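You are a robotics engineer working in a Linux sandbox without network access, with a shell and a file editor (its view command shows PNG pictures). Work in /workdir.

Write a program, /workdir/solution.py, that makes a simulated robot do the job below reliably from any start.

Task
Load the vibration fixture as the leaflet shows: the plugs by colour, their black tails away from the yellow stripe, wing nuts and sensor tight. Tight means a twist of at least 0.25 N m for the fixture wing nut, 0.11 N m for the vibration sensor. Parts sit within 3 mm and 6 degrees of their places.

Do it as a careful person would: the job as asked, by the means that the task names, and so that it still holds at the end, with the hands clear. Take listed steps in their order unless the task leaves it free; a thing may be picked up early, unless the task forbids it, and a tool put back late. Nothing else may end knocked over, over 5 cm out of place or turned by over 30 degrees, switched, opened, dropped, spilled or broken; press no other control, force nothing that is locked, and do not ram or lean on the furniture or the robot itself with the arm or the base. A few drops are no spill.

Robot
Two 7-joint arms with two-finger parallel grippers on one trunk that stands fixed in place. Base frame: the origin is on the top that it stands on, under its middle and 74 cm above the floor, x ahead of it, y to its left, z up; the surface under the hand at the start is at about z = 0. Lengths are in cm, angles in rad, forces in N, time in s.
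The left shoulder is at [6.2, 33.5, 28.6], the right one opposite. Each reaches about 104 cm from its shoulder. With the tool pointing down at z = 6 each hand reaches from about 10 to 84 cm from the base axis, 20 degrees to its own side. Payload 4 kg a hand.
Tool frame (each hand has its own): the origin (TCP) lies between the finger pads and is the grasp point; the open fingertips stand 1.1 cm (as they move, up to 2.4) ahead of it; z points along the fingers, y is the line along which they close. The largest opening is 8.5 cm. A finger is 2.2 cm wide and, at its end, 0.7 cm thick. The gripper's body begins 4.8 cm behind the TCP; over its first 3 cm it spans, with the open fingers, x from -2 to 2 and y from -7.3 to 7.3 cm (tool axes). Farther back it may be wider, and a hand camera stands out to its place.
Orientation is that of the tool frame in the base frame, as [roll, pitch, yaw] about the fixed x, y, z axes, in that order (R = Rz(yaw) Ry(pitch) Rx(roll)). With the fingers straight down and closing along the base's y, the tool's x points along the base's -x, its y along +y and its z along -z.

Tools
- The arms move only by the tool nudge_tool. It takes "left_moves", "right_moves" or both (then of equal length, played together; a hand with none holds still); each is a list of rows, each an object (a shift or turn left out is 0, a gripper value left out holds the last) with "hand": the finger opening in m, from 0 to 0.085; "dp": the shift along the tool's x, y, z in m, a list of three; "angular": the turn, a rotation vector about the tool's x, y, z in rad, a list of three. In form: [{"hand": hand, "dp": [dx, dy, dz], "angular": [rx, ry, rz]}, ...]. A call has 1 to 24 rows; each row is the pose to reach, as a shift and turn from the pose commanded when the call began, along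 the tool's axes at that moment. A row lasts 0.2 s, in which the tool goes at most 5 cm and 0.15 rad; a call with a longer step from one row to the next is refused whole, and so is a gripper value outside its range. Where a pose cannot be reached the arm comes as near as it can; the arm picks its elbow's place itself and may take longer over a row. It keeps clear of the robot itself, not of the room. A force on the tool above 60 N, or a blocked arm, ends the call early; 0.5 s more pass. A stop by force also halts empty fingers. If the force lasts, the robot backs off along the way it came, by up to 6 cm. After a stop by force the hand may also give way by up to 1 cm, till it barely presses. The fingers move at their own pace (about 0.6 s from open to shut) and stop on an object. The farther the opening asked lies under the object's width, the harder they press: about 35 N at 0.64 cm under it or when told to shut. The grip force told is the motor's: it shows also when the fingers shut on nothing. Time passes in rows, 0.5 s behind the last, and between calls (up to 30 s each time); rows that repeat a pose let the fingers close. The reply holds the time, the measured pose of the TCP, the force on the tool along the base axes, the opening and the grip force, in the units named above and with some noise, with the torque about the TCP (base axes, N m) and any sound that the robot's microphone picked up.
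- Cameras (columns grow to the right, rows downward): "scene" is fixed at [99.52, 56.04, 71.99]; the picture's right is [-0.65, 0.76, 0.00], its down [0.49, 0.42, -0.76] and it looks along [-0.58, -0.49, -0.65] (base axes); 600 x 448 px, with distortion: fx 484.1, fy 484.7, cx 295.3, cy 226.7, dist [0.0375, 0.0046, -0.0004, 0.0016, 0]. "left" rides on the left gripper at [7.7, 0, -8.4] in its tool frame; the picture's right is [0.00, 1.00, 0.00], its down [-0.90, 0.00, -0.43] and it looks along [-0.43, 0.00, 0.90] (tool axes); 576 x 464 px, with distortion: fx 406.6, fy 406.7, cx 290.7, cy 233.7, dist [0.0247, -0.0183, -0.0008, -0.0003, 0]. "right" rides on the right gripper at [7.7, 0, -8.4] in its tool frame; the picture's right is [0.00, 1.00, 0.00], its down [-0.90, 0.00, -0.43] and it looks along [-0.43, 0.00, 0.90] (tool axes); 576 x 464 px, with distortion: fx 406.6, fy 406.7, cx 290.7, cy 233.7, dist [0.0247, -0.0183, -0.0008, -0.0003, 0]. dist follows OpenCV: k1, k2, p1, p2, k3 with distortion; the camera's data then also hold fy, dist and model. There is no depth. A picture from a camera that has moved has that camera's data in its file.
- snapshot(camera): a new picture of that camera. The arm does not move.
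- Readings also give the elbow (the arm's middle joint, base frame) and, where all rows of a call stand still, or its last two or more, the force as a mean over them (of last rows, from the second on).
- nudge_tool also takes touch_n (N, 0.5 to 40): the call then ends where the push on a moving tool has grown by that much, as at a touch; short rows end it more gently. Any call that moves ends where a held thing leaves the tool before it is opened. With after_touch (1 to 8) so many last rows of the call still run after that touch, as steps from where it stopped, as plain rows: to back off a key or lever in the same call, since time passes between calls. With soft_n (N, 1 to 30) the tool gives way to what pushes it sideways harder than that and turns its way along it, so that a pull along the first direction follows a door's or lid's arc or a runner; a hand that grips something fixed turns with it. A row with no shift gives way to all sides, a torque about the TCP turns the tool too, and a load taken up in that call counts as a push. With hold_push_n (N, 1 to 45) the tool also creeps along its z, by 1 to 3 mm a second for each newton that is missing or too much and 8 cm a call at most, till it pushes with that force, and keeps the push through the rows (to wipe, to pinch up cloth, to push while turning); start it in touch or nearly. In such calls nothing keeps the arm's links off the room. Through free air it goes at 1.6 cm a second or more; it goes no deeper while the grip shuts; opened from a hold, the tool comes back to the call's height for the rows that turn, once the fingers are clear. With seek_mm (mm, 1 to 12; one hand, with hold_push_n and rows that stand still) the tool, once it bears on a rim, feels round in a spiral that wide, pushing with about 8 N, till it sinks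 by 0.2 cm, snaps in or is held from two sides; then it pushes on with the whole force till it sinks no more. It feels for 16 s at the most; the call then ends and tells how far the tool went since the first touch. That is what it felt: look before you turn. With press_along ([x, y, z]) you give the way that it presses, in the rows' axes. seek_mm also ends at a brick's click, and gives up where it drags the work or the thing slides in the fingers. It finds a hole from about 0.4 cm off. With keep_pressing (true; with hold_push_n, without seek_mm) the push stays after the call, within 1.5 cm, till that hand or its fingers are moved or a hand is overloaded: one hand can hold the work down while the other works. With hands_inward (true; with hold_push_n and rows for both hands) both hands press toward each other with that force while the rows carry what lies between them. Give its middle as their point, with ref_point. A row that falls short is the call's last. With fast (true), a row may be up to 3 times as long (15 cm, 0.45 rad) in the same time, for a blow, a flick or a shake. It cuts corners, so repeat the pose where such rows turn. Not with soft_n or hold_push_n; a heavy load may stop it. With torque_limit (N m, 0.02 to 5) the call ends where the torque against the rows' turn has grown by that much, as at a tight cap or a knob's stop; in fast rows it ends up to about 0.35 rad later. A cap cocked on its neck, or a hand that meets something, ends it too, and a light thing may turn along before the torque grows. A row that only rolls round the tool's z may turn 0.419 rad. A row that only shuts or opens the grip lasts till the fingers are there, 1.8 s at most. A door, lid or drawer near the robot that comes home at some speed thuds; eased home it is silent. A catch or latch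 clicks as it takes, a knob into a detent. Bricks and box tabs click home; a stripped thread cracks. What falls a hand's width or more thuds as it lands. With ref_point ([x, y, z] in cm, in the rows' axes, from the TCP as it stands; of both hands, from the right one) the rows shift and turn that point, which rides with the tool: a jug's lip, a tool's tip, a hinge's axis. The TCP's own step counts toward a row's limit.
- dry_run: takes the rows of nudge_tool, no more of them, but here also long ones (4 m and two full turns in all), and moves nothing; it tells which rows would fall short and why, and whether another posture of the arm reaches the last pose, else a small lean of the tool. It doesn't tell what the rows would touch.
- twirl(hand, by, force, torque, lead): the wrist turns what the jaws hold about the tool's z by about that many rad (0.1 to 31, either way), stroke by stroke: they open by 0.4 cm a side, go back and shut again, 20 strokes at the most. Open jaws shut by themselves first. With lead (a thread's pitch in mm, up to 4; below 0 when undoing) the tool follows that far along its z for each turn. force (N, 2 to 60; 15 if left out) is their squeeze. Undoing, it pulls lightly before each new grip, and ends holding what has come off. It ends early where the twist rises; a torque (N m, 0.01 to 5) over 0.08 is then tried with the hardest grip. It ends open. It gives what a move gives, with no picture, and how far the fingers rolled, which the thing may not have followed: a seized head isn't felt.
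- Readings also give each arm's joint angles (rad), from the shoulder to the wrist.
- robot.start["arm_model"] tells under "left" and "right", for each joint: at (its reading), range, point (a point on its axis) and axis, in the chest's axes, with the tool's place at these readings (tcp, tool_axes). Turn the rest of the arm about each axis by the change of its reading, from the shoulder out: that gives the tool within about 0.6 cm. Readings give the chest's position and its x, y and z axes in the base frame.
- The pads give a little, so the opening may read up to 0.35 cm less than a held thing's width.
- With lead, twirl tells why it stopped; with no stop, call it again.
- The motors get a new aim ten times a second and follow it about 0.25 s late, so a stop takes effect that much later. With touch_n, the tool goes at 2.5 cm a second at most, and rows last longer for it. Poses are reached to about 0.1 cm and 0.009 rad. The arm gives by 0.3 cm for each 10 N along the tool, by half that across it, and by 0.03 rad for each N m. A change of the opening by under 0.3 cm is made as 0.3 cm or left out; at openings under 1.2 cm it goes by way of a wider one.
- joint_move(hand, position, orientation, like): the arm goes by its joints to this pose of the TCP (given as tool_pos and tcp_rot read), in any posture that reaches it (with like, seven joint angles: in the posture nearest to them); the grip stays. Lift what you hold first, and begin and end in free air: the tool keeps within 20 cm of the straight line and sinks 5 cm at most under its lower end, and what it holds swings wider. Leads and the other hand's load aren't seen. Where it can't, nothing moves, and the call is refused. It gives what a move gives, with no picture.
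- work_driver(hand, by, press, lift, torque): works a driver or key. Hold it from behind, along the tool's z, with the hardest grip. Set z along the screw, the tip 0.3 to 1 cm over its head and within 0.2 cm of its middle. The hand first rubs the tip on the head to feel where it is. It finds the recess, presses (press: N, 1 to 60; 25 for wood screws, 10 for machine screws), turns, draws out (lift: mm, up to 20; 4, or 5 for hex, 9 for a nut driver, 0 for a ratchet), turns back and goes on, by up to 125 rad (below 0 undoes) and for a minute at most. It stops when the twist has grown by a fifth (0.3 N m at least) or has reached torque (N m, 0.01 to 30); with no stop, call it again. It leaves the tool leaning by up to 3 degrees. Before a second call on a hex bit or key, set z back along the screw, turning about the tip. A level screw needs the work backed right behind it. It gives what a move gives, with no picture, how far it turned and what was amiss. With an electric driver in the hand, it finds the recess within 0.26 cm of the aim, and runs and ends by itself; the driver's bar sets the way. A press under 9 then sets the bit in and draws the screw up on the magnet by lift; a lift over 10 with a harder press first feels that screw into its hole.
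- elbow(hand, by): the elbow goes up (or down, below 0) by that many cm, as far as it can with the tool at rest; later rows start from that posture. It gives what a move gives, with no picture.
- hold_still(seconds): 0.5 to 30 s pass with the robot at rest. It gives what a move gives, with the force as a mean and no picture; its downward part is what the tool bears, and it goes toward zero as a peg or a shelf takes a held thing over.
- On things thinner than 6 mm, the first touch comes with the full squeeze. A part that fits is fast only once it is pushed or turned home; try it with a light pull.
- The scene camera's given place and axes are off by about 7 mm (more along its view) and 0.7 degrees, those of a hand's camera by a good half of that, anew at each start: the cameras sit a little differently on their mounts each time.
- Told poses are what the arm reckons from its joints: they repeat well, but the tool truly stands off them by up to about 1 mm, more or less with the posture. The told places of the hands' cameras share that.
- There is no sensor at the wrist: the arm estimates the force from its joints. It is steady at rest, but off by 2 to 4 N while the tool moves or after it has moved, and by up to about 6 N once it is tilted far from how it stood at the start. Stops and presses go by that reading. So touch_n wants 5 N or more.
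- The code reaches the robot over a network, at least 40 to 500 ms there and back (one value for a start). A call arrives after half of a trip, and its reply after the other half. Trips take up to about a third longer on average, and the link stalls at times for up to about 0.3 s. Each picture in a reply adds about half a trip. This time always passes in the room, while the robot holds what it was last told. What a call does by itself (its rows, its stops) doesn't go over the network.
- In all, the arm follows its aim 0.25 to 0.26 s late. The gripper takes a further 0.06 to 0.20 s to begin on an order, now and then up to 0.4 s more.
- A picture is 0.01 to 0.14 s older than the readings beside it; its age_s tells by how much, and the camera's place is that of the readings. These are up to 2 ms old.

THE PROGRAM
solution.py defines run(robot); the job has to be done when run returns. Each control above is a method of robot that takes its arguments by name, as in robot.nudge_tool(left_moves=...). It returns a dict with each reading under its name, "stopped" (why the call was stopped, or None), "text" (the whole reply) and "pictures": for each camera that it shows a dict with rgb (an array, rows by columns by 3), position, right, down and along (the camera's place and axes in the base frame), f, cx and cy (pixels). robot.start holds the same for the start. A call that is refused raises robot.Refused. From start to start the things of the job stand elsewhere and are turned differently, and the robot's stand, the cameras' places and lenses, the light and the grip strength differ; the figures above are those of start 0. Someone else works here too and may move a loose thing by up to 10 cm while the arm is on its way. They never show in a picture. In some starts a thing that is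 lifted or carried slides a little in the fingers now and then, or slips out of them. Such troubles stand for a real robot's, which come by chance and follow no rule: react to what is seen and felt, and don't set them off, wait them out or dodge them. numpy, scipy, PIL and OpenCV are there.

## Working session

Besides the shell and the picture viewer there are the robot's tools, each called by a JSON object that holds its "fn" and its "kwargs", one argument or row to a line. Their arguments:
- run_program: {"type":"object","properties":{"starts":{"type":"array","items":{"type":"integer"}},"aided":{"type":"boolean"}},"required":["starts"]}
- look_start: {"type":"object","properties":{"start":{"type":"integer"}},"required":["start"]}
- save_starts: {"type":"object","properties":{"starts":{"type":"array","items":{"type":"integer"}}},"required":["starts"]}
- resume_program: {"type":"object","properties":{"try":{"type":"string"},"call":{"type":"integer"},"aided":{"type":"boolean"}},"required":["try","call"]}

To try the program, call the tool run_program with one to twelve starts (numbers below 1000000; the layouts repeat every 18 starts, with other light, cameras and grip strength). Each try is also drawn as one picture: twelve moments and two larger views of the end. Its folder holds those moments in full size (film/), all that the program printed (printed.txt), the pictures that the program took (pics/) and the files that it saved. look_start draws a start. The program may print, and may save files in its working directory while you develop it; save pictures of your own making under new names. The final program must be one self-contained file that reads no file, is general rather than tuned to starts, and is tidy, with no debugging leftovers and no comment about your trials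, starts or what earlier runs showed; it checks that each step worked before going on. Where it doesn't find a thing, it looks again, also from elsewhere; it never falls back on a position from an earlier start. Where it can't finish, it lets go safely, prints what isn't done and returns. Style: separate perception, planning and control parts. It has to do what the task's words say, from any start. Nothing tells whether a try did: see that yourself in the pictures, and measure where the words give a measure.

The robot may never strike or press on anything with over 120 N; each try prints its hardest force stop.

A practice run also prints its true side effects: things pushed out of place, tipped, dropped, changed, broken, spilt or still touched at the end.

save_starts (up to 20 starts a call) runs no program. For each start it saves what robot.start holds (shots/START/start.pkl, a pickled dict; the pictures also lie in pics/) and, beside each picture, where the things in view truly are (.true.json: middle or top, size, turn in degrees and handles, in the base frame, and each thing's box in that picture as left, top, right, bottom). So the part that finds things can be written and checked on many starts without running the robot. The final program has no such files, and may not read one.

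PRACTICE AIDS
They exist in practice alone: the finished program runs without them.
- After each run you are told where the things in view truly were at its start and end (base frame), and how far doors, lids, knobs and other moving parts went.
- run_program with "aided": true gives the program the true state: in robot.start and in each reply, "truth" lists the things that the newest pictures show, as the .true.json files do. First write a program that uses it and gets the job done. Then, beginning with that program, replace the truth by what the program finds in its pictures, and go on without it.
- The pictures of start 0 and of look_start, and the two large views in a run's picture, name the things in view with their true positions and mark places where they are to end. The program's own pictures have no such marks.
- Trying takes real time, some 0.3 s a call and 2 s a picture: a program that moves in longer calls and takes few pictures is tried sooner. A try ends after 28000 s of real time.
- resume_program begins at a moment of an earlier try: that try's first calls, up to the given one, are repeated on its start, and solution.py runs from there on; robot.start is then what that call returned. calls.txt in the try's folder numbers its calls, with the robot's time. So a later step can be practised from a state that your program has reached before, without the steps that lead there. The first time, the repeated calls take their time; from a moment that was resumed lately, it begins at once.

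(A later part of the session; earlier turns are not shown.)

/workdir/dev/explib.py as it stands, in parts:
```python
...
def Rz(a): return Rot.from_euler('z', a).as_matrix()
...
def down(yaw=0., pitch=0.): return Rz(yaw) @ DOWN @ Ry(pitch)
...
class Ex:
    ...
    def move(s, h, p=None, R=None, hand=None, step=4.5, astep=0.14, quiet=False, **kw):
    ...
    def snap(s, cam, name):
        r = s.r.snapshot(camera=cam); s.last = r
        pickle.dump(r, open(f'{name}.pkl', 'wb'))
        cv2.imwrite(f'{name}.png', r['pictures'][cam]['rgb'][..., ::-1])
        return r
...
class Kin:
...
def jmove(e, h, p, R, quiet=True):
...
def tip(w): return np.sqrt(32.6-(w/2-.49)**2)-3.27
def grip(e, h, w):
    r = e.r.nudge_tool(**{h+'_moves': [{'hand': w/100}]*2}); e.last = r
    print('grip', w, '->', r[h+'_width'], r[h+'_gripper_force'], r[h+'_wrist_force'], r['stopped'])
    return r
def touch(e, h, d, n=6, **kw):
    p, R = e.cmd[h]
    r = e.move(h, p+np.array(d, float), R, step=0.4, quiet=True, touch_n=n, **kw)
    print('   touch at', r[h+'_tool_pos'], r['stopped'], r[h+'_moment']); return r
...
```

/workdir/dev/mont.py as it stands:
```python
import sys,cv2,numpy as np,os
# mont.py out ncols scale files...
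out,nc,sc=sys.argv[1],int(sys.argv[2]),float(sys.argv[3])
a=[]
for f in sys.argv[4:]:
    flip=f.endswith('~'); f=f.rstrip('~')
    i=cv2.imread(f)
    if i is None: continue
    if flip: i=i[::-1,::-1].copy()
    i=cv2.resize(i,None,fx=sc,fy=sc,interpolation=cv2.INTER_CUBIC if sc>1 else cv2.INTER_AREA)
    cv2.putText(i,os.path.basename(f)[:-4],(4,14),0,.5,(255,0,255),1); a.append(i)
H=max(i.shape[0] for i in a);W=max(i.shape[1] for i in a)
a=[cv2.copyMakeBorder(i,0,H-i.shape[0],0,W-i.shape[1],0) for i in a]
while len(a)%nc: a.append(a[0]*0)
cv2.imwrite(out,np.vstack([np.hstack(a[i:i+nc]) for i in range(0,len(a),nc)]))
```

View /workdir/pics/a.png

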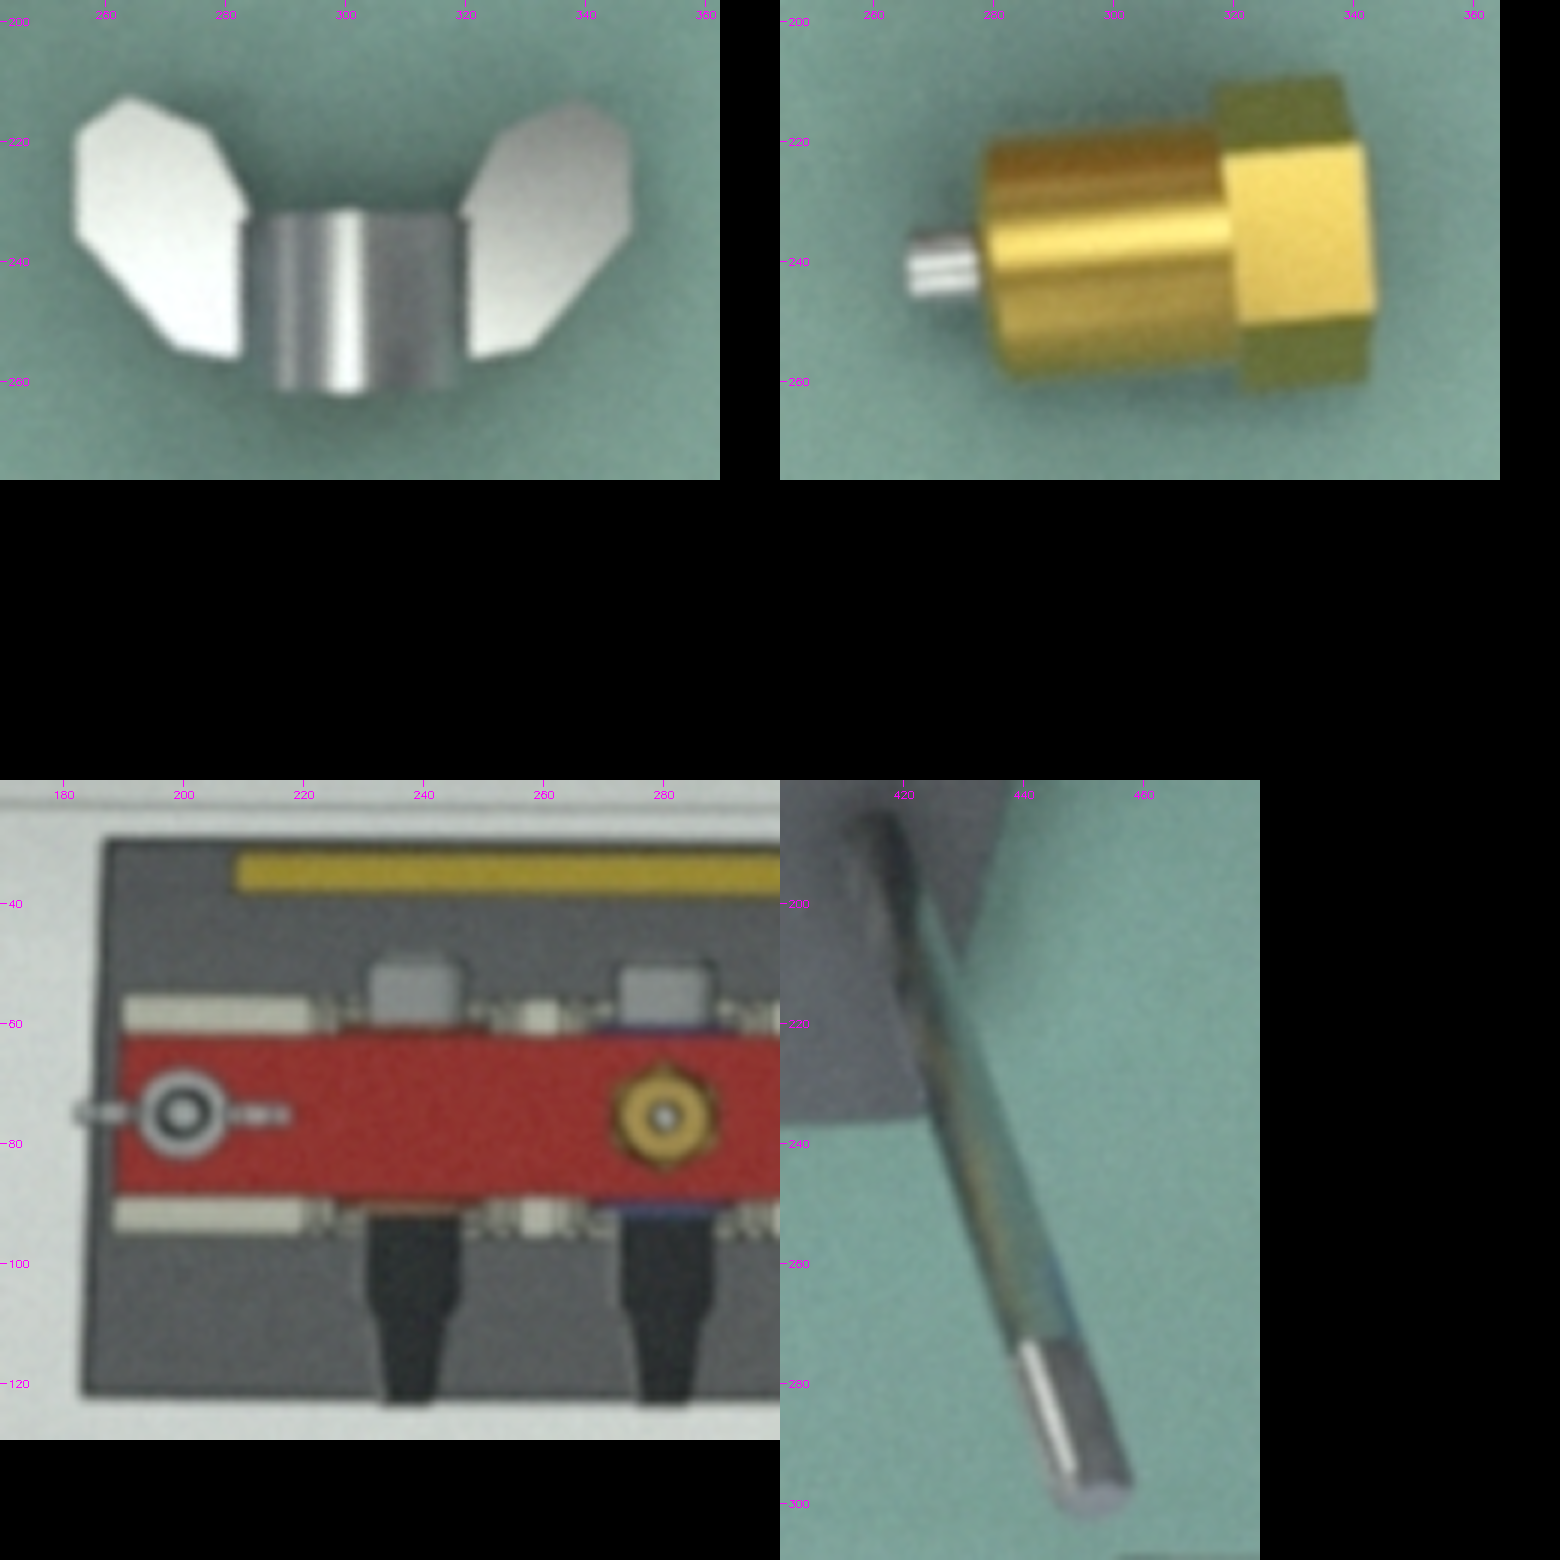

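```bash
cd /workdir; cat >> dev/explib.py <<'E'

L = 'left'; pi = np.pi
def things(e, name): return [t for t in e.last['truth'] if name in t['name']]
def near(e, name, xy): return min(things(e, name), key=lambda t: np.hypot(t['centre'][0]-xy[0], t['centre'][1]-xy[1]))
def wrap(a): return (a+pi) % (2*pi)-pi
def outward(p, yaw):
    az = np.arctan2(p[1]-33.5, p[0]-6)+pi
    return yaw if abs(wrap(yaw-az)) < pi/2 else yaw+pi
def go(e, p, R, **kw): return e.move(L, p, R, quiet=True, **kw)
def rest(e, h=L):
    r = e.r.hold_still(seconds=0.5); e.last = r; print('   rest', r[h+'_tool_pos'], r[h+'_wrist_force'], r[h+'_moment']); return r
E
cat dev/explib.py > solution.py; cat >> solution.py <<'E'

B = np.array([44.9, 12.6, 0]); BY = np.radians(3); BR = Rz(BY)
def long_part(e, name, xy, w, zb, tag):
    t = near(e, name, xy); c = np.array(t['centre']); R = down(outward(c, np.radians(t['yaw'])))
    z = tip(w)+0.15
    jmove(e, L, [c[0], c[1], 20], R); go(e, [c[0], c[1], 8], R, hand=w+2.5); go(e, [c[0], c[1], z], R); grip(e, L, 0)
    go(e, [c[0], c[1], z+13], R); R = down(outward(B, BY))
    go(e, B+[0, 0, z+13], R); e.snap(L, tag+'_hover')
    go(e, B+[0, 0, z+11.9], R); touch(e, L, [0, 0, -1.5]); 
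    touch(e, L, [0, 0, zb-10.4-0.3]); rest(e); e.snap(L, tag+'_down'); grip(e, L, w+1.5)
    go(e, B+[0, 0, 20], R); e.snap(L, tag+'_done'); print(near(e, name, B))
def plug(e, name, xy, tail_deg, slot, zb, tag):
    t = near(e, name, xy); c = np.array(t['centre']); a = np.radians(t['yaw']+90)
    if abs(wrap(a-np.radians(tail_deg))) > pi/2: a += pi
    u = np.array([np.cos(a), np.sin(a), 0]); body = c-1.25*u; p = body+3.2*u
    R = down(a); z = tip(1.7)+0.6
    jmove(e, L, [p[0], p[1], 20], R); go(e, [p[0], p[1], 8], R, hand=4); go(e, [p[0], p[1], z], R); grip(e, L, 0); e.snap(L, tag+'_grip')
    go(e, [p[0], p[1], z+13], R); R = down(BY+pi/2); q = B+BR@[slot*4.6, 3.2, 0]
    jmove(e, L, q+[0, 0, z+13], R); e.snap(L, tag+'_hover'); go(e, q+[0, 0, z+zb+1.5], R); e.snap(L, tag+'_low')
    touch(e, L, [0, 0, -1.8]); rest(e); grip(e, L, 2.6); go(e, q+[0, 0, 20], R); e.snap(L, tag+'_done'); print(near(e, name, q))
def upright(e, name, xy, up_deg, length, s1, w, tag):
    t = near(e, name, xy); c = np.array(t['centre']); a = np.radians(up_deg); u = np.array([np.cos(a), np.sin(a), 0]); Z = np.array([0, 0, 1.])
    foot = c-u*length/2; k = np.sqrt(.5); s = s1-1.1*k+k*tip(w); h = 0.15+1.1*k+k*tip(w)
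    d = -k*u-k*Z; x = k*u-k*Z; R = np.c_[x, np.cross(d, x), d]
    p = foot+s*u; p[2] = h
    jmove(e, L, p+[0, 0, 20], R); go(e, p+[0, 0, 5], R, hand=w+1.6); e.snap(L, tag+'_pre'); go(e, p+[0, 0, 1], R); touch(e, L, [0, 0, -1]); grip(e, L, 0); e.snap(L, tag+'_grip')
    go(e, p+[0, 0, 4], R); Q = Rot.from_rotvec(np.cross(u, Z)*pi/2).as_matrix()
    spot = np.array([c[0], c[1], 0]); p2 = spot+Q@(p-foot); go(e, p2+[0, 0, 4], Q@R); e.snap(L, tag+'_turned')
    go(e, p2+[0, 0, .8], Q@R); touch(e, L, [0, 0, -1.2]); print('expected', p2); rest(e); grip(e, L, w+1.6); go(e, p2+[0, 0, 10], Q@R); e.snap(L, tag+'_stand'); print(near(e, name, spot))
def run(robot):
    e = Ex(robot)
    jmove(e, 'right', [25, -50, 45], down(pi/2), True)
    long_part(e, 'saddle', [68, 8], 4.6, 1.2, 's1')
    plug(e, 'blue', [24, 7], -80, -1, 2.0, 'p1')
    plug(e, 'orange', [27, -7], -80, 0, 2.0, 'p2')
    plug(e, 'grey', [20, -6], -90, 1, 2.0, 'p3')
    long_part(e, 'saddle', [65, 28], 4.6, 4.8, 's2')
    long_part(e, 'bar', [66, -9], 3.2, 8.4, 'bar')
    jmove(e, L, [40, 0, 25], down(pi))
    upright(e, 'sensor', [33, -4], -84, 3.2, 2.35, 1.7, 'sens')
    upright(e, 'nut', [48, -6], -111, 2.0, 1.75, 3.9, 'nut2')
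E
```

```text
(no output)
```

{"fn": "run_program", "kwargs": {
  "starts": [0],
  "aided": true
}}

```text
start 0: the program ran to its end; ended at 226 s after 124 calls; force stops 0; side effects: none; picture: runs/006_start0/film.png
truly, at the start (base frame, cm): fixture base middle [44.9, 12.6, 5.7], turned 3.0 degrees; plug saddle middle [68.0, 8.5, 1.8], turned -174.0 degrees; blue field plug middle [24.3, 7.6, 1.4], turned -169.0 degrees; orange field plug middle [17.7, 7.7, 1.4], turned 173.0 degrees; grey field plug middle [5.1, 10.7, 1.4], turned -65.0 degrees; plug saddle middle [65.0, 28.5, 1.8], turned 10.0 degrees; grey field plug middle [20.1, -6.2, 1.4], turned 179.0 degrees; blue field plug middle [9.8, -2.2, 1.4], turned 7.0 degrees; orange field plug middle [27.6, -6.8, 1.4], turned -169.0 degrees; clamp bar middle [66.5, -9.2, 1.0], turned -9.0 degrees; fixture wing nut middle [41.5, 2.2, 0.9], turned 146.0 degrees; fixture wing nut middle [48.3, -6.2, 0.9], turned -21.0 degrees; vibration sensor middle [33.2, -4.1, 0.9], turned -84.0 degrees; leaflet middle [50.8, -26.5, 13.3], turned 180.0 degrees; patch chart middle [37.0, -50.1, 13.3], turned 0.0 degrees
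truly, at the end (base frame, cm): fixture base middle [43.2, 14.8, 5.7], turned 5.0 degrees; plug saddle middle [43.2, 14.8, 3.2], turned -174.0 degrees; blue field plug middle [38.5, 15.6, 3.6], turned 6.0 degrees; orange field plug middle [17.7, 7.7, 1.4], turned 173.0 degrees; grey field plug middle [5.1, 10.7, 1.4], turned -65.0 degrees; plug saddle middle [43.1, 14.9, 6.8], turned 5.0 degrees; grey field plug middle [47.7, 16.6, 3.6], turned 6.0 degrees; blue field plug middle [9.8, -2.2, 1.4], turned 7.0 degrees; orange field plug middle [43.0, 16.1, 3.6], turned 6.0 degrees; clamp bar middle [45.8, 7.4, 0.9], turned 8.0 degrees; fixture wing nut middle [41.5, 2.2, 0.9], turned 146.0 degrees; fixture wing nut middle [48.6, -6.3, 0.8], turned -21.0 degrees; vibration sensor middle [33.5, -9.8, 0.9], turned -85.0 degrees; leaflet middle [50.9, -28.1, 13.3], turned -179.0 degrees; patch chart middle [37.0, -50.1, 13.3], turned 0.0 degrees
74 -7.66  7.52] err [-0.02 -0.08  0.02] [ 0.002  0.003 -0.004] F [0.9, 1.0, 2.6] w 5.49 q [1.059, 1.285, -0.012, 0.642, 0.593, 1.749, 0.813] t 211.7 stop None [] 1.0
move left [47.74 -7.66  3.52] err [ 0.35 -0.48  1.36] [ 0.032  0.108 -0.009] F [2.4, 1.3, 11.2] w 5.49 q [1.028, 1.236, -0.044, 0.782, 0.571, 1.576, 0.759] t 212.6 stop None [] 0.8
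move left [47.74 -7.66  2.52] err [ 0.05 -0.29  1.5 ] [0.021 0.064 0.001] F [0.9, 0.4, 4.1] w 5.49 q [1.044, 1.281, -0.031, 0.728, 0.578, 1.623, 0.768] t 213.7 stop stopped in row 2 (left hand): the force on the tool changed by as much as was asked; the commanded pose now lies on the row's line, as far along as the tool got [] 0.9
   touch at [47.79, -7.95, 4.02] stopped in row 2 (left hand): the force on the tool changed by as much as was asked; the commanded pose now lies on the row's line, as far along as the tool got [-0.56, 0.21, 0.15]
grip 0 -> 0.0 27.6 [-0.5, -0.6, 1.4] None
move left [47.74 -7.66  6.52] err [ 0.    0.12 -0.05] [-0.009 -0.011 -0.004] F [0.1, -1.5, 2.4] w 0.0 q [1.059, 1.314, -0.005, 0.62, 0.59, 1.759, 0.813] t 216.9 stop None [] 0.7
move left [48.88 -4.69  6.56] err [-0.01  0.08  0.11] [-0.    -0.008 -0.005] F [-0.9, -1.1, 0.4] w 0.0 q [-0.131, 1.162, -0.883, 1.506, 0.019, 0.698, 1.587] t 219.9 stop None [] 2.2
move left [48.88 -4.69  3.36] err [ 0.39 -0.04  0.69] [ 0.007 -0.    -0.001] F [1.9, -0.9, 11.1] w 0.0 q [-0.131, 1.218, -0.874, 1.497, 0.033, 0.661, 1.616] t 220.9 stop None [] 0.8
move left [48.88 -4.69  2.16] err [ 0.46 -0.04  1.9 ] [0.011 0.002 0.001] F [-1.6, 0.7, 3.2] w 0.0 q [-0.134, 1.222, -0.878, 1.499, 0.037, 0.656, 1.618] t 222.1 stop stopped in row 3 (left hand): the force on the tool changed by as much as was asked; the commanded pose now lies on the row's line, as far along as the tool got [] 1.3
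   touch at [49.34, -4.73, 4.06] stopped in row 3 (left hand): the force on the tool changed by as much as was asked; the commanded pose now lies on the row's line, as far along as the tool got [0.12, 0.12, 0.15]
expected [48.88008289 -4.68883239  2.5630447 ]
   rest [49.34, -4.73, 4.06] [-1.6, 0.7, 3.2] [0.13, 0.12, 0.14]
grip 5.5 -> 5.49 0.1 [-1.5, 0.7, 0.3] None
move left [48.88 -4.69 12.56] err [-0.02 -0.01 -0.01] [-0.001 -0.001  0.001] F [-1.3, -0.6, -0.3] w 5.49 q [-0.15, 1.068, -0.929, 1.492, -0.005, 0.782, 1.536] t 225.8 stop None [] 0.7
{'name': 'fixture wing nut', 'centre': [48.6, -6.3, 0.8], 'size': [3.9, 1.7, 2.0], 'yaw': -21.0, 'tilt': 90, 'foot_top_z': [-0.6, 2.3]}
```

```bash
cd /workdir/runs/006_start0; sed -E 's/ q \[[^]]*\]//; s/ik \[[^]]*\]//; s/got \[[^]]*\]//; s/the commanded pose now.*got//; s/\(left hand\): the force on the tool changed by as much as was asked//' printed.txt | grep -v "^move.*stop None" | cut -c1-170
```

```text
jmove right [ 25 -50  45]  0.0  err [-0.01 -0.04  0.04] t 10.4 None 5.9
jmove left [68.   8.5 20. ]  0.0  err [0.   0.03 0.05] t 20.1 None 6.1
grip 0 -> 4.6 34.4 [-1.3, 0.7, 0.7] None
   touch at [44.91, 12.62, 12.69] None [-0.08, 0.39, 0.01]
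move left [44.9 12.6  3.2] err [0.01 0.02 0.54] [-0.002 -0.     0.002] F [-0.1, -0.4, 0.0] w 4.6 t 35.0 stop stopped in row 24 ; the commanded pose now lies on the row's 
   touch at [44.91, 12.62, 3.74] stopped in row 24 ; the commanded pose now lies on the row's line, as far along as the tool 
   rest [44.92, 12.61, 3.74] [-1.2, -0.7, 0.6] [0.13, -0.17, 0.04]
grip 6.1 -> 6.16 0.0 [-1.1, 0.2, 0.9] None
{'name': 'plug saddle', 'centre': [45.0, 12.6, 3.2], 'size': [20.0, 4.6, 3.6], 'yaw': -177.0, 'tilt': 0, 'foot_top_z': [1.4, 5.0]}
jmove left [24.7  5.7 20. ]  0.0  err [-0.01  0.02  0.01] t 46.1 None 4.1
grip 0 -> 1.79 34.7 [-1.1, -0.4, 1.1] None
jmove left [40.1 15.6 16. ]  0.0  err [0.05 0.02 0.04] t 62.8 None 10.2
move left [40.14 15.55  4.73] err [ 0.05 -0.02  0.87] [ 0.002 -0.002 -0.005] F [-0.2, 0.0, 1.1] w 1.77 t 65.9 stop stopped in row 5 ; the commanded pose now lies on the r
   touch at [40.19, 15.53, 5.6] stopped in row 5 ; the commanded pose now lies on the row's line, as far along as the tool 
   rest [40.17, 15.62, 5.58] [0.9, 0.0, 1.2] [0.12, 0.24, 0.17]
grip 2.6 -> 2.65 0.0 [0.7, 0.0, 4.0] None
{'name': 'blue field plug', 'centre': [40.1, 13.6, 3.6], 'size': [2.8, 8.7, 2.8], 'yaw': 3.0, 'tilt': 0, 'foot_top_z': [2.2, 5.0]}
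jmove left [28.  -8.7 20. ]  0.0  err [-0.03  0.   -0.02] t 82.0 None 6.6
grip 0 -> 1.79 34.8 [0.3, 0.1, 1.8] None
jmove left [44.7 15.8 16. ]  0.0  err [ 0.02  0.05 -0.02] t 99.0 None 10.2
move left [44.73 15.8   4.73] err [-0.    0.    0.85] [-0.001  0.    -0.   ] F [-0.7, -0.3, 1.1] w 1.79 t 102.1 stop stopped in row 5 ; the commanded pose now lies on the
   touch at [44.73, 15.8, 5.58] stopped in row 5 ; the commanded pose now lies on the row's line, as far along as the tool 
   rest [44.73, 15.8, 5.58] [-0.4, -0.4, 0.7] [0.13, 0.08, 0.18]
grip 2.6 -> 2.65 0.1 [-0.7, -0.3, 2.6] None
{'name': 'orange field plug', 'centre': [44.8, 13.9, 3.6], 'size': [2.8, 8.7, 2.8], 'yaw': 3.0, 'tilt': 0, 'foot_top_z': [2.2, 5.0]}
jmove left [20.1 -8.1 20. ]  0.0  err [-0.02 -0.01 -0.02] t 117.9 None 6.8
grip 0 -> 1.79 34.6 [0.3, 0.2, 1.4] None
jmove left [49.3 16.  16. ]  0.0  err [ 0.01  0.05 -0.06] t 134.8 None 10.0
move left [49.33 16.04  4.73] err [-0.02 -0.01  0.85] [-0.    -0.002 -0.002] F [-0.3, 0.2, 1.4] w 1.79 t 137.9 stop stopped in row 4 ; the commanded pose now lies on the 
   touch at [49.31, 16.03, 5.58] stopped in row 4 ; the commanded pose now lies on the row's line, as far along as the tool 
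   rest [49.31, 16.03, 5.58] [-0.4, 0.3, 1.1] [0.05, -0.02, 0.07]
grip 2.6 -> 2.65 0.0 [-1.1, 0.3, 4.0] None
{'name': 'grey field plug', 'centre': [49.4, 14.1, 3.6], 'size': [2.8, 8.7, 2.8], 'yaw': 4.0, 'tilt': 0, 'foot_top_z': [2.2, 5.0]}
jmove left [65.  28.5 20. ]  0.0  err [-0.06  0.   -0.04] t 146.7 None 2.6
grip 0 -> 4.6 34.5 [0.5, -0.6, 1.0] None
   touch at [44.92, 12.57, 12.72] None [0.26, -0.01, 0.04]
move left [44.9 12.6  6.8] err [0.   0.02 0.56] [-0.001  0.002  0.003] F [-0.1, -0.3, 1.7] w 4.6 t 159.7 stop stopped in row 15 ; the commanded pose now lies on the row's
   touch at [44.9, 12.62, 7.36] stopped in row 15 ; the commanded pose now lies on the row's line, as far along as the tool 
   rest [44.9, 12.61, 7.36] [-0.2, -0.3, 1.6] [0.18, -0.09, 0.11]
grip 6.1 -> 6.16 0.0 [-0.2, -0.5, 1.9] None
{'name': 'plug saddle', 'centre': [44.9, 12.6, 3.2], 'size': [20.0, 4.6, 3.6], 'yaw': -177.0, 'tilt': 0, 'foot_top_z': [1.4, 5.0]}
REFUSED left [np.float64(66.5), np.float64(-9.2), 20] it found no way there; nothing moved [ 0.52  1.57  0.3   0.06 -0.37  2.01 -0.66] 27.73
grip 0 -> 3.2 34.4 [-1.2, -2.1, 2.1] None
move left [44.9  12.6  12.88] err [-0.53  0.23 -2.86] [-0.023  0.028  0.006] F [1.8, -0.2, -0.3] w 3.2 t 177.6 stop stopped in row 3 ; the commanded pose now lies on the 
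   touch at [44.37, 12.83, 10.02] stopped in row 3 ; the commanded pose now lies on the row's line, as far along as the tool 
move left [44.37 12.83  7.72] err [ 0.   -0.06  2.18] [ 0.002 -0.002 -0.   ] F [1.1, -0.8, 0.1] w 3.2 t 178.7 stop stopped in row 3 ; the commanded pose now lies on the r
   touch at [44.37, 12.77, 9.9] stopped in row 3 ; the commanded pose now lies on the row's line, as far along as the tool 
   rest [44.37, 12.76, 9.89] [1.6, -1.1, 0.7] [0.17, 0.41, 0.07]
grip 4.7 -> 4.76 0.0 [0.8, 0.0, -0.4] None
{'name': 'clamp bar', 'centre': [45.8, 7.4, 0.9], 'size': [20.0, 3.2, 1.9], 'yaw': 8.0, 'tilt': 153, 'foot_top_z': [-0.6, 2.5]}
jmove left [40  0 25]  0.0  err [-0.08 -0.04 -0.01] t 184.5 None 1.2
REFUSED left [33.37657325 -5.7799823  22.64487103] it found no way there; nothing moved [1.2  1.05 0.28 0.68 0.12 2.01 0.53] 5.1
move left [33.38 -5.78  2.64] err [ 0.23 -0.14  1.22] [0.003 0.097 0.001] F [0.5, -0.1, 3.9] w 3.35 t 190.0 stop stopped in row 3 ; the commanded pose now lies on the row
   touch at [33.61, -5.92, 3.86] stopped in row 3 ; the commanded pose now lies on the row's line, as far along as the tool 
grip 0 -> 0.0 27.9 [1.2, 0.7, 4.7] None
   touch at [32.95, -2.35, 2.86] None [0.12, -0.14, 0.22]
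expected [33.01761131 -2.36468756  3.28923611]
   rest [32.96, -2.34, 2.89] [-1.2, -0.2, -0.2] [0.13, -0.13, 0.21]
grip 3.3 -> 3.28 0.1 [-1.2, -0.2, -0.2] None
{'name': 'vibration sensor', 'centre': [33.5, -9.8, 0.9], 'size': [1.9, 2.2, 3.2], 'yaw': -85.0, 'tilt': 92, 'foot_top_z': [-0.1, 1.9]}
jmove left [47.7 -7.7 22.5]  0.0  err [-0.03 -0.06 -0.04] t 210.3 None 4.2
move left [47.74 -7.66  2.52] err [ 0.05 -0.29  1.5 ] [0.021 0.064 0.001] F [0.9, 0.4, 4.1] w 5.49 t 213.7 stop stopped in row 2 ; the commanded pose now lies on the row'
   touch at [47.79, -7.95, 4.02] stopped in row 2 ; the commanded pose now lies on the row's line, as far along as the tool 
grip 0 -> 0.0 27.6 [-0.5, -0.6, 1.4] None
move left [48.88 -4.69  2.16] err [ 0.46 -0.04  1.9 ] [0.011 0.002 0.001] F [-1.6, 0.7, 3.2] w 0.0 t 222.1 stop stopped in row 3 ; the commanded pose now lies on the row'
   touch at [49.34, -4.73, 4.06] stopped in row 3 ; the commanded pose now lies on the row's line, as far along as the tool 
expected [48.88008289 -4.68883239  2.5630447 ]
   rest [49.34, -4.73, 4.06] [-1.6, 0.7, 3.2] [0.13, 0.12, 0.14]
grip 5.5 -> 5.49 0.1 [-1.5, 0.7, 0.3] None
{'name': 'fixture wing nut', 'centre': [48.6, -6.3, 0.8], 'size': [3.9, 1.7, 2.0], 'yaw': -21.0, 'tilt': 90, 'foot_top_z': [-0.6, 2.3]}
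```

```bash
cd /workdir/runs/006_start0; python3 /workdir/dev/mont.py /workdir/pics/a.png 4 0.8 s1_hover.png s1_done.png p1_hover.png p3_low.png p3_done.png s2_hover.png bar_hover.png bar_done.png sens_pre.png sens_grip.png sens_turned.png sens_stand.png
```

```text
(no output)
```

View /workdir/pics/a.png

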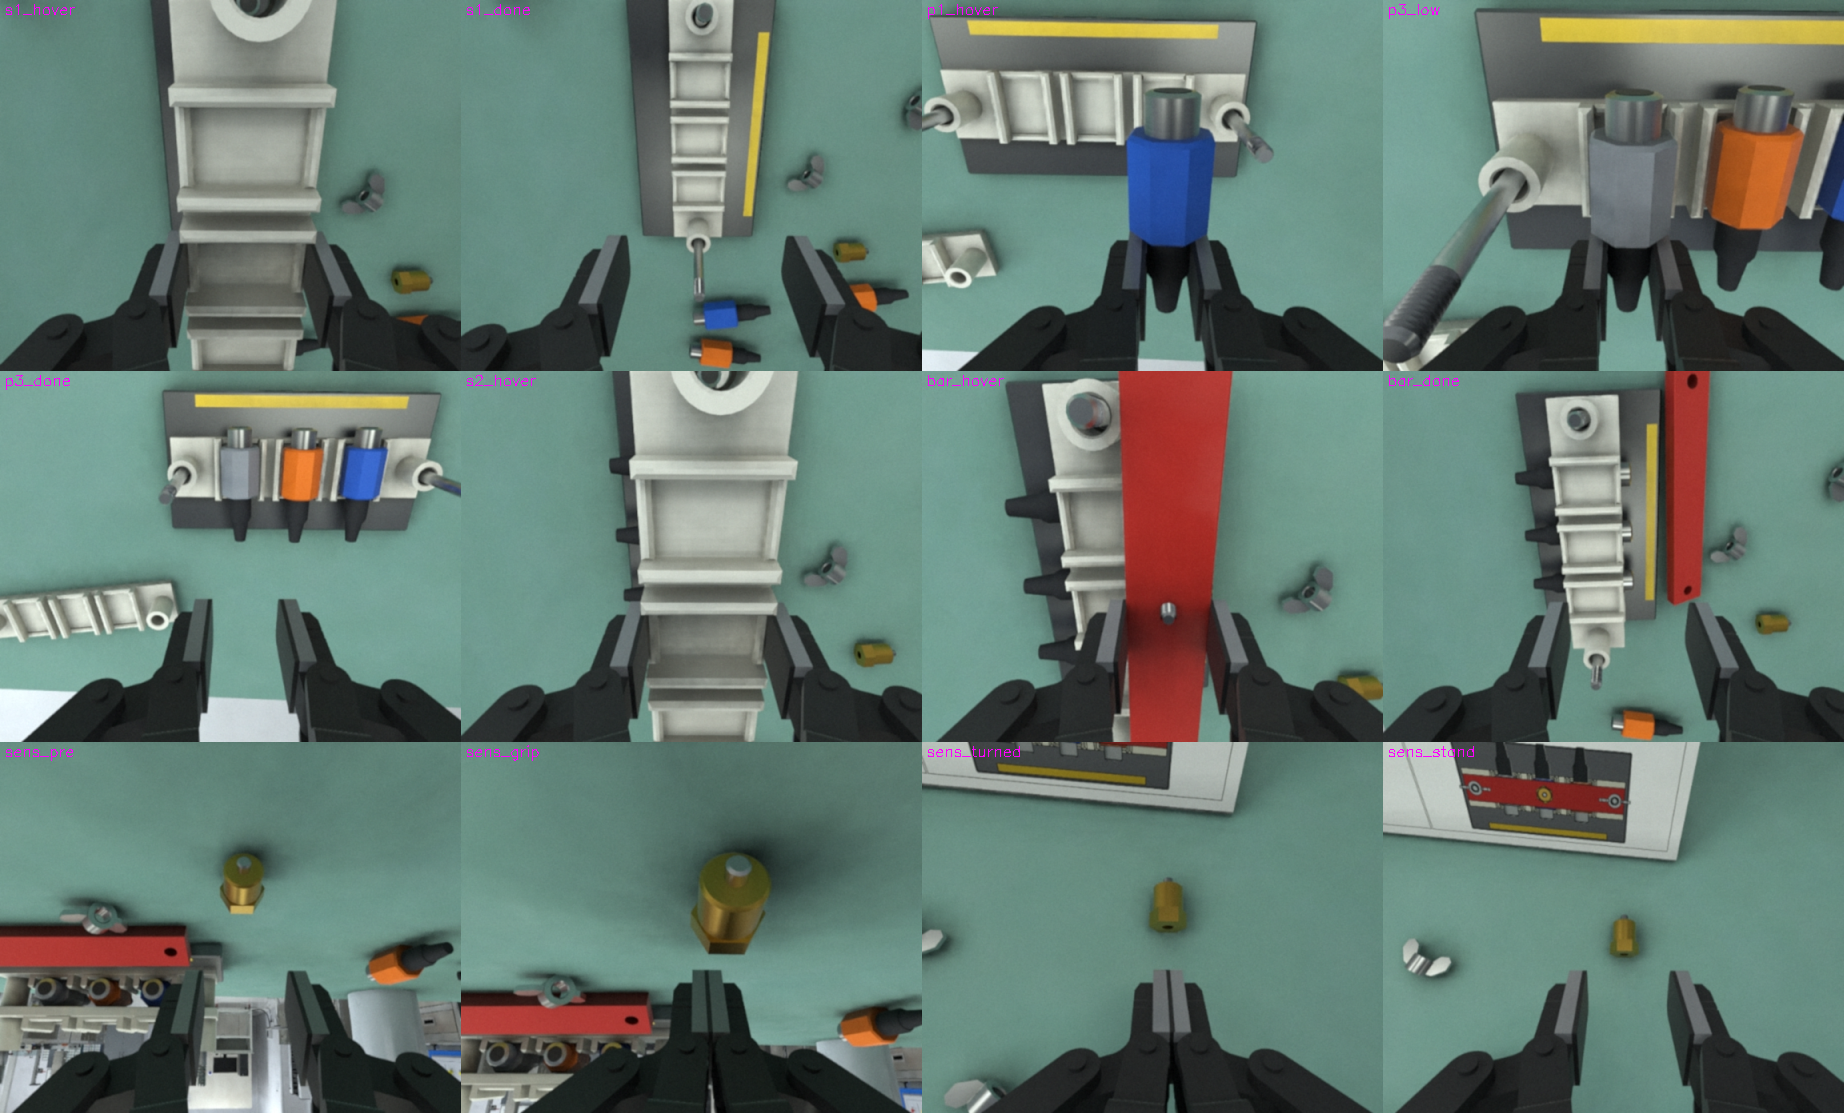

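```bash
cd /workdir; awk '$2>158 && $2<168' runs/006_start0/calls.txt; cat >> dev/explib.py <<'E'

B = np.array([44.9, 12.6, 0]); BY = np.radians(3); BR = Rz(BY); Z = np.array([0, 0, 1.])
def relocate(e, name, xy, up_deg, length, sg, w, spot, to_deg):
    t = near(e, name, xy); c = np.array(t['centre']); a = np.radians(up_deg); u = np.array([np.cos(a), np.sin(a), 0])
    foot = c-u*length/2; p = foot+sg*u; p[2] = tip(w)+0.15; y = outward(p, a); R = down(y)
    jmove(e, L, p+[0, 0, 20], R); go(e, p+[0, 0, 4], R, hand=w+1.6); go(e, p, R); grip(e, L, 0); e.snap(L, name+'_topgrip'); go(e, p+[0, 0, 14], R)
    b = np.radians(to_deg); R = down(y+b-a); u = np.array([np.cos(b), np.sin(b), 0]); q = np.array([spot[0], spot[1], p[2]])+sg*u
    jmove(e, L, q+[0, 0, 14], R); go(e, q+[0, 0, .6], R); touch(e, L, [0, 0, -1]); grip(e, L, w+1); go(e, q+[0, 0, 14], R); e.snap(L, name+'_reloc'); print(near(e, name, q))
def upright(e, name, xy, up_deg, length, s1, w, tag):
    t = near(e, name, xy); c = np.array(t['centre']); a = np.radians(up_deg); u = np.array([np.cos(a), np.sin(a), 0])
    foot = c-u*length/2; k = np.sqrt(.5); s = s1-1.1*k+k*tip(w); h = 0.15+1.1*k+k*tip(w)
    d = -k*u-k*Z; x = -(k*u-k*Z); R = np.c_[x, np.cross(d, x), d]
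    p = foot+s*u; p[2] = h
    jmove(e, L, p+[0, 0, 14], R); go(e, p+[0, 0, 5], R, hand=w+1.6); e.snap(L, tag+'_pre'); go(e, p+[0, 0, 1], R); touch(e, L, [0, 0, -1]); grip(e, L, 0); e.snap(L, tag+'_grip')
    go(e, p+[0, 0, 4], R); Q = Rot.from_rotvec(np.cross(u, Z)*pi/2).as_matrix()
    spot = np.array([c[0], c[1], 0]); p2 = spot+Q@(p-foot); go(e, p2+[0, 0, 4], Q@R); e.snap(L, tag+'_turned')
    go(e, p2+[0, 0, .8], Q@R); touch(e, L, [0, 0, -1.2]); print('expected', p2); rest(e); grip(e, L, w+1.6); go(e, p2+[0, 0, 10], Q@R); e.snap(L, tag+'_stand'); print(near(e, name, spot))
E
cat > dev/flt.sh <<'E'
#!/bin/bash
sed -E 's/ q \[[^]]*\]//; s/ik \[[^]]*\]//; s/got \[[^]]*\]//; s/the commanded pose now.*(got|one)//; s/\((left|right) hand\): the force on the tool changed by as much as was asked//' $1 | grep -v "^move.*stop None" | cut -c1-${2:-200}
E
chmod +x dev/flt.sh
cat dev/explib.py > solution.py; cat >> solution.py <<'E'

def run(robot):
    e = Ex(robot); e.kin = KIN
    jmove(e, L, [30, 40, 35], down(pi)); H='right'
    R = down(pi+np.radians(-9)); z = tip(3.2)+.15
    jmove(e, H, [45, -15, 45], R); jmove(e, H, [66.5, -9.2, 20], R); e.move(H, [66.5, -9.2, 7], R, hand=5.5, quiet=True); e.snap(H, 'bar_pre')
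    print(near(e, 'bar', [0, 0]))
    e.move(H, [66.5, -9.2, z], R, quiet=True); grip(e, H, 0); e.move(H, [66.5, -9.2, z+13], R, quiet=True)
    R = down(pi+BY); e.move(H, B+[0, 0, z+13], R, quiet=True); e.snap(H, 'bar_hover'); e.move(H, B+[0, 0, z+12], R, quiet=True)
    touch(e, H, [0, 0, -4]); grip(e, H, 4.5); e.move(H, B+[0, 0, 24], R, quiet=True); e.snap(H, 'bar_done'); print(near(e, 'bar', B))
    jmove(e, H, [35, -15, 45], R); jmove(e, H, [25, -50, 45], down(pi/2))
    jmove(e, L, [45, 0, 25], down(pi))
    relocate(e, 'nut', [48, -6], -111, 2.0, 1.3, 3.9, [60, 22], -104)
    upright(e, 'nut', [60, 22], -104, 2.0, 1.75, 3.9, 'nut2')
    jmove(e, L, [45, 0, 25], down(pi))
    relocate(e, 'sensor', [33, -4], -84, 3.2, 2.15, 1.7, [58, 30], -94)
    upright(e, 'sensor', [58, 30], -94, 3.2, 2.35, 1.7, 'sens')
E
python3 - <<'E'
import pickle
s=pickle.load(open('shots/0/start.pkl','rb'))
open('dev/kin0.py','w').write("\nKIN = {h: Kin(%r, h) for h in ('left','right')}\n" % {k:s[k] for k in ('arm_model','chest position')})
E
cat dev/kin0.py >> solution.py
```

```text
71 159.7 s nudge_tool
72 160.8 s hold_still
73 160.9 s snapshot
74 162.2 s nudge_tool
75 163.4 s nudge_tool
76 163.5 s snapshot
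77 166.8 s nudge_tool
```

{"fn": "resume_program", "kwargs": {
  "try": "006_start0",
  "call": 76,
  "aided": true
}}

```text
start 0: the program ran to its end; ended at 295 s after 75 calls; force stops 1, the hardest at 74 N; side effects: none; picture: runs/007_start0/film.png
truly, at the start (base frame, cm): fixture base middle [44.9, 12.6, 5.7], turned 3.0 degrees; plug saddle middle [68.0, 8.5, 1.8], turned -174.0 degrees; blue field plug middle [24.3, 7.6, 1.4], turned -169.0 degrees; orange field plug middle [17.7, 7.7, 1.4], turned 173.0 degrees; grey field plug middle [5.1, 10.7, 1.4], turned -65.0 degrees; plug saddle middle [65.0, 28.5, 1.8], turned 10.0 degrees; grey field plug middle [20.1, -6.2, 1.4], turned 179.0 degrees; blue field plug middle [9.8, -2.2, 1.4], turned 7.0 degrees; orange field plug middle [27.6, -6.8, 1.4], turned -169.0 degrees; clamp bar middle [66.5, -9.2, 1.0], turned -9.0 degrees; fixture wing nut middle [41.5, 2.2, 0.9], turned 146.0 degrees; fixture wing nut middle [48.3, -6.2, 0.9], turned -21.0 degrees; vibration sensor middle [33.2, -4.1, 0.9], turned -84.0 degrees; leaflet middle [50.8, -26.5, 13.3], turned 180.0 degrees; patch chart middle [37.0, -50.1, 13.3], turned 0.0 degrees
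truly, at the end (base frame, cm): fixture base middle [44.9, 12.6, 5.7], turned 3.0 degrees; plug saddle middle [44.9, 12.6, 3.2], turned -177.0 degrees; blue field plug middle [40.2, 13.6, 3.6], turned 3.0 degrees; orange field plug middle [17.7, 7.7, 1.4], turned 173.0 degrees; grey field plug middle [5.1, 10.7, 1.4], turned -65.0 degrees; plug saddle middle [44.9, 12.6, 6.8], turned 3.0 degrees; grey field plug middle [49.4, 14.1, 3.6], turned 4.0 degrees; blue field plug middle [9.8, -2.2, 1.4], turned 7.0 degrees; orange field plug middle [44.8, 13.9, 3.6], turned 3.0 degrees; clamp bar middle [44.9, 12.5, 9.6], turned 3.0 degrees; fixture wing nut middle [42.4, 3.6, 0.8], turned 99.0 degrees; fixture wing nut middle [48.9, -11.9, 0.8], turned -13.0 degrees; vibration sensor middle [57.9, 28.5, 1.6], turned 86.0 degrees; patch chart middle [37.0, -50.1, 13.3], turned 0.0 degrees
or', 'centre': [57.9, 28.4, 0.9], 'size': [1.9, 2.2, 3.2], 'yaw': -94.0, 'tilt': 92, 'foot_top_z': [-0.1, 1.9]}
jmove left [57.8 26.7 16.6] ik [ 0.51  0.85  0.    1.32  0.7   1.42 -2.28] 0.0 got [0.513, 0.853, 0.01, 1.316, 0.696, 1.419, -2.272] err [-0.01 -0.02 -0.03] t 279.9 None 6.7
move left [57.78 26.71  7.64] err [-0.02 -0.   -0.  ] [-0.001  0.002  0.002] F [0.9, -1.7, 2.2] w 3.33 q [0.515, 0.991, 0.012, 1.36, 0.723, 1.279, -2.398] t 280.9 stop None [] 0.8
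move left [57.78 26.71  3.64] err [-0.    0.02  0.08] [-0.001 -0.     0.002] F [1.2, -1.3, 1.6] w 3.33 q [0.522, 1.059, 0.026, 1.356, 0.726, 1.223, -2.436] t 281.9 stop None [] 0.5
move left [57.78 26.71  2.64] err [-0.    0.06 -0.01] [ 0.    -0.001  0.004] F [1.3, -1.0, 3.1] w 3.33 q [0.524, 1.079, 0.03, 1.354, 0.726, 1.208, -2.445] t 283.1 stop None [] 0.7
   touch at [57.78, 26.77, 2.63] None [-0.21, 0.19, 0.2]
grip 0 -> 1.79 34.9 [1.3, -1.3, 3.2] None
move left [57.78 26.71  6.64] err [-0.05 -0.01 -0.03] [ 0.    -0.003  0.004] F [-0.3, -1.5, 1.5] w 1.79 q [0.524, 1.005, 0.031, 1.363, 0.71, 1.255, -2.398] t 285.5 stop None [] 0.8
move left [58.02 30.14  7.29] err [0.05 0.01 0.  ] [ 0.002 -0.007  0.001] F [-1.8, 0.0, -1.2] w 1.79 q [-0.738, 1.164, -0.806, 1.368, -0.024, 1.052, -1.25] t 288.5 stop None [] 2.7
move left [58.02 30.14  4.09] err [ 0.04 -0.05  0.03] [ 0.002 -0.002  0.001] F [-0.6, -0.7, -0.3] w 1.79 q [-0.735, 1.222, -0.803, 1.368, 0.01, 1.011, -1.239] t 289.4 stop None [] 0.7
move left [58.02 30.14  2.89] err [ 0.04 -0.    0.4 ] [ 0.003 -0.002  0.001] F [-1.5, 0.7, 0.1] w 1.79 q [-0.731, 1.234, -0.792, 1.363, 0.012, 1.004, -1.23] t 291.2 stop stopped in row 4 (left hand): the force on the tool changed by as much as was asked; the commanded pose now lies on the row's line, as far along as the tool got [] 1.4
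   touch at [58.06, 30.14, 3.29] stopped in row 4 (left hand): the force on the tool changed by as much as was asked; the commanded pose now lies on the row's line, as far along as the tool got [0.01, -0.03, 0.12]
expected [58.02171605 30.14062061  3.28923611]
   rest [58.06, 30.14, 3.29] [-1.4, 0.9, -0.2] [0.02, -0.04, 0.12]
grip 3.3 -> 3.35 0.1 [-0.8, 0.4, -1.1] None
move left [58.02 30.14 13.29] err [-0.07 -0.01  0.  ] [-0.002  0.003 -0.   ] F [-0.9, -0.7, 0.6] w 3.35 q [-0.752, 1.063, -0.846, 1.361, -0.045, 1.131, -1.311] t 294.7 stop None [] 0.7
{'name': 'vibration sensor', 'centre': [57.9, 28.5, 1.6], 'size': [1.9, 2.2, 3.2], 'yaw': 86.0, 'tilt': 0, 'foot_top_z': [0.0, 3.2]}
```

```bash
cd /workdir/runs/007_start0; ../../dev/flt.sh printed.txt 170 | head -40; python3 /workdir/dev/mont.py /workdir/pics/a.png 4 0.7 bar_hover.png bar_done.png nut_topgrip.png nut_reloc.png nut2_pre.png nut2_grip.png sens_grip.png sens_stand.png
```

```text
jmove left [30 40 35]  0.0  err [-0.06  0.    0.01] t 166.8 None 1.9
jmove right [ 45 -15  45]  0.0  err [ 0.03  0.01 -0.02] t 170.5 None 2.1
jmove right [66.5 -9.2 20. ]  0.0  err [-0.01  0.02 -0.05] t 172.9 None 1.4
{'name': 'clamp bar', 'centre': [66.5, -9.2, 1.0], 'size': [20.0, 3.2, 1.9], 'yaw': -9.0, 'tilt': 0, 'foot_top_z': [0.0, 1.9]}
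grip 0 -> 3.2 34.8 [-2.2, -0.9, 1.5] None
move right [44.9  12.6  10.48] err [0.04 0.03 0.72] [ 0.001 -0.002  0.003] F [1.1, -0.5, -1.2] w 3.2 t 185.4 stop stopped in row 10 ; the commanded pose now lies on the r
   touch at [44.94, 12.63, 11.2] stopped in row 10 ; the commanded pose now lies on the row's line, as far along as the tool 
grip 4.5 -> 4.55 0.2 [1.1, -0.4, 1.2] None
{'name': 'clamp bar', 'centre': [44.9, 12.7, 9.6], 'size': [20.0, 3.2, 1.9], 'yaw': 3.0, 'tilt': 0, 'foot_top_z': [8.6, 10.5]}
jmove right [ 35 -15  45]  0.0  err [-0.03 -0.02  0.05] t 190.7 None 1.6
jmove right [ 25 -50  45]  0.0  err [-0.02  0.02  0.01] t 194.7 None 2.8
jmove left [45  0 25]  0.0  err [ 0.01 -0.03  0.  ] t 198.3 None 2.4
jmove left [48.2 -6.5 22.4]  0.0  err [-0.01  0.02 -0.01] t 204.6 None 3.6
grip 0 -> 0.0 28.1 [-0.1, 0.5, 1.8] None
jmove left [59.7 20.7 16.4]  0.0  err [-0.02  0.    0.  ] t 212.4 None 1.6
move left [59.69 20.74  2.  ] err [-0.09  0.    0.39] [-0.001  0.    -0.   ] F [-0.6, -0.6, 1.8] w 0.0 t 215.0 stop stopped in row 3 ; the commanded pose now lies on the 
   touch at [59.6, 20.74, 2.39] stopped in row 3 ; the commanded pose now lies on the row's line, as far along as the tool 
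grip 4.9 -> 4.91 0.2 [-0.5, 0.7, -0.1] None
{'name': 'fixture wing nut', 'centre': [41.5, 2.2, 0.9], 'size': [3.9, 1.7, 2.0], 'yaw': 146.0, 'tilt': 90, 'foot_top_z': [0.0, 1.7]}
jmove left [41.1  0.7 16.5]  0.0  err [-0.07 -0.02 -0.01] t 230.9 None 7.5
   touch at [41.13, 0.66, 2.51] None [-0.28, 0.1, 0.26]
grip 0 -> 0.0 27.0 [0.1, -1.0, 2.2] None
move left [41.89  3.77  3.36] err [ 0.17 -0.79  5.1 ] [-0.049  0.149  0.018] F [-1.1, -1.8, -0.5] w 0.0 t 240.8 stop stopped in row 1 (left hand): the force on the tool p
move left [42.06  2.98  7.26] err [-0.07 -0.07  1.1 ] [ 0.007 -0.025  0.   ] F [0.3, 0.0, -1.1] w 0.0 t 241.8 stop stopped in row 2 ; the commanded pose now lies on the r
   touch at [41.99, 2.91, 8.36] stopped in row 2 ; the commanded pose now lies on the row's line, as far along as the tool 
expected [41.89159404  3.77059791  2.5630447 ]
   rest [41.99, 2.92, 8.36] [0.3, -0.1, -0.9] [0.01, 0.08, -0.09]
grip 5.5 -> 5.51 0.1 [0.3, -0.2, -1.0] None
{'name': 'fixture wing nut', 'centre': [42.4, 3.6, 0.8], 'size': [3.9, 1.7, 2.0], 'yaw': 99.0, 'tilt': 90, 'foot_top_z': [-0.6, 2.3]}
jmove left [45  0 25]  0.0  err [ 0.02 -0.05  0.06] t 249.1 None 2.2
jmove left [33.3 -4.6 22.6]  0.0  err [-0.01 -0.03  0.  ] t 253.5 None 2.5
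grip 0 -> 1.79 34.7 [0.4, 0.0, 0.9] None
jmove left [57.9 27.9 16.6]  0.0  err [ 0.02  0.05 -0.03] t 262.4 None 3.3
move left [57.85 27.86  2.18] err [-0.02  0.    0.41] [ 0.004 -0.002  0.001] F [1.0, -0.6, 1.2] w 1.79 t 265.1 stop stopped in row 3 ; the commanded pose now lies on the 
   touch at [57.83, 27.86, 2.59] stopped in row 3 ; the commanded pose now lies on the row's line, as far along as the tool 
grip 2.7 -> 2.73 0.2 [1.5, -0.8, 1.0] None
{'name': 'vibration sensor', 'centre': [57.9, 28.4, 0.9], 'size': [1.9, 2.2, 3.2], 'yaw': -94.0, 'tilt': 92, 'foot_top_z': [-0.1, 1.9]}
jmove left [57.8 26.7 16.6]  0.0  err [-0.01 -0.02 -0.03] t 279.9 None 6.7
   touch at [57.78, 26.77, 2.63] None [-0.21, 0.19, 0.2]
grip 0 -> 1.79 34.9 [1.3, -1.3, 3.2] None
```

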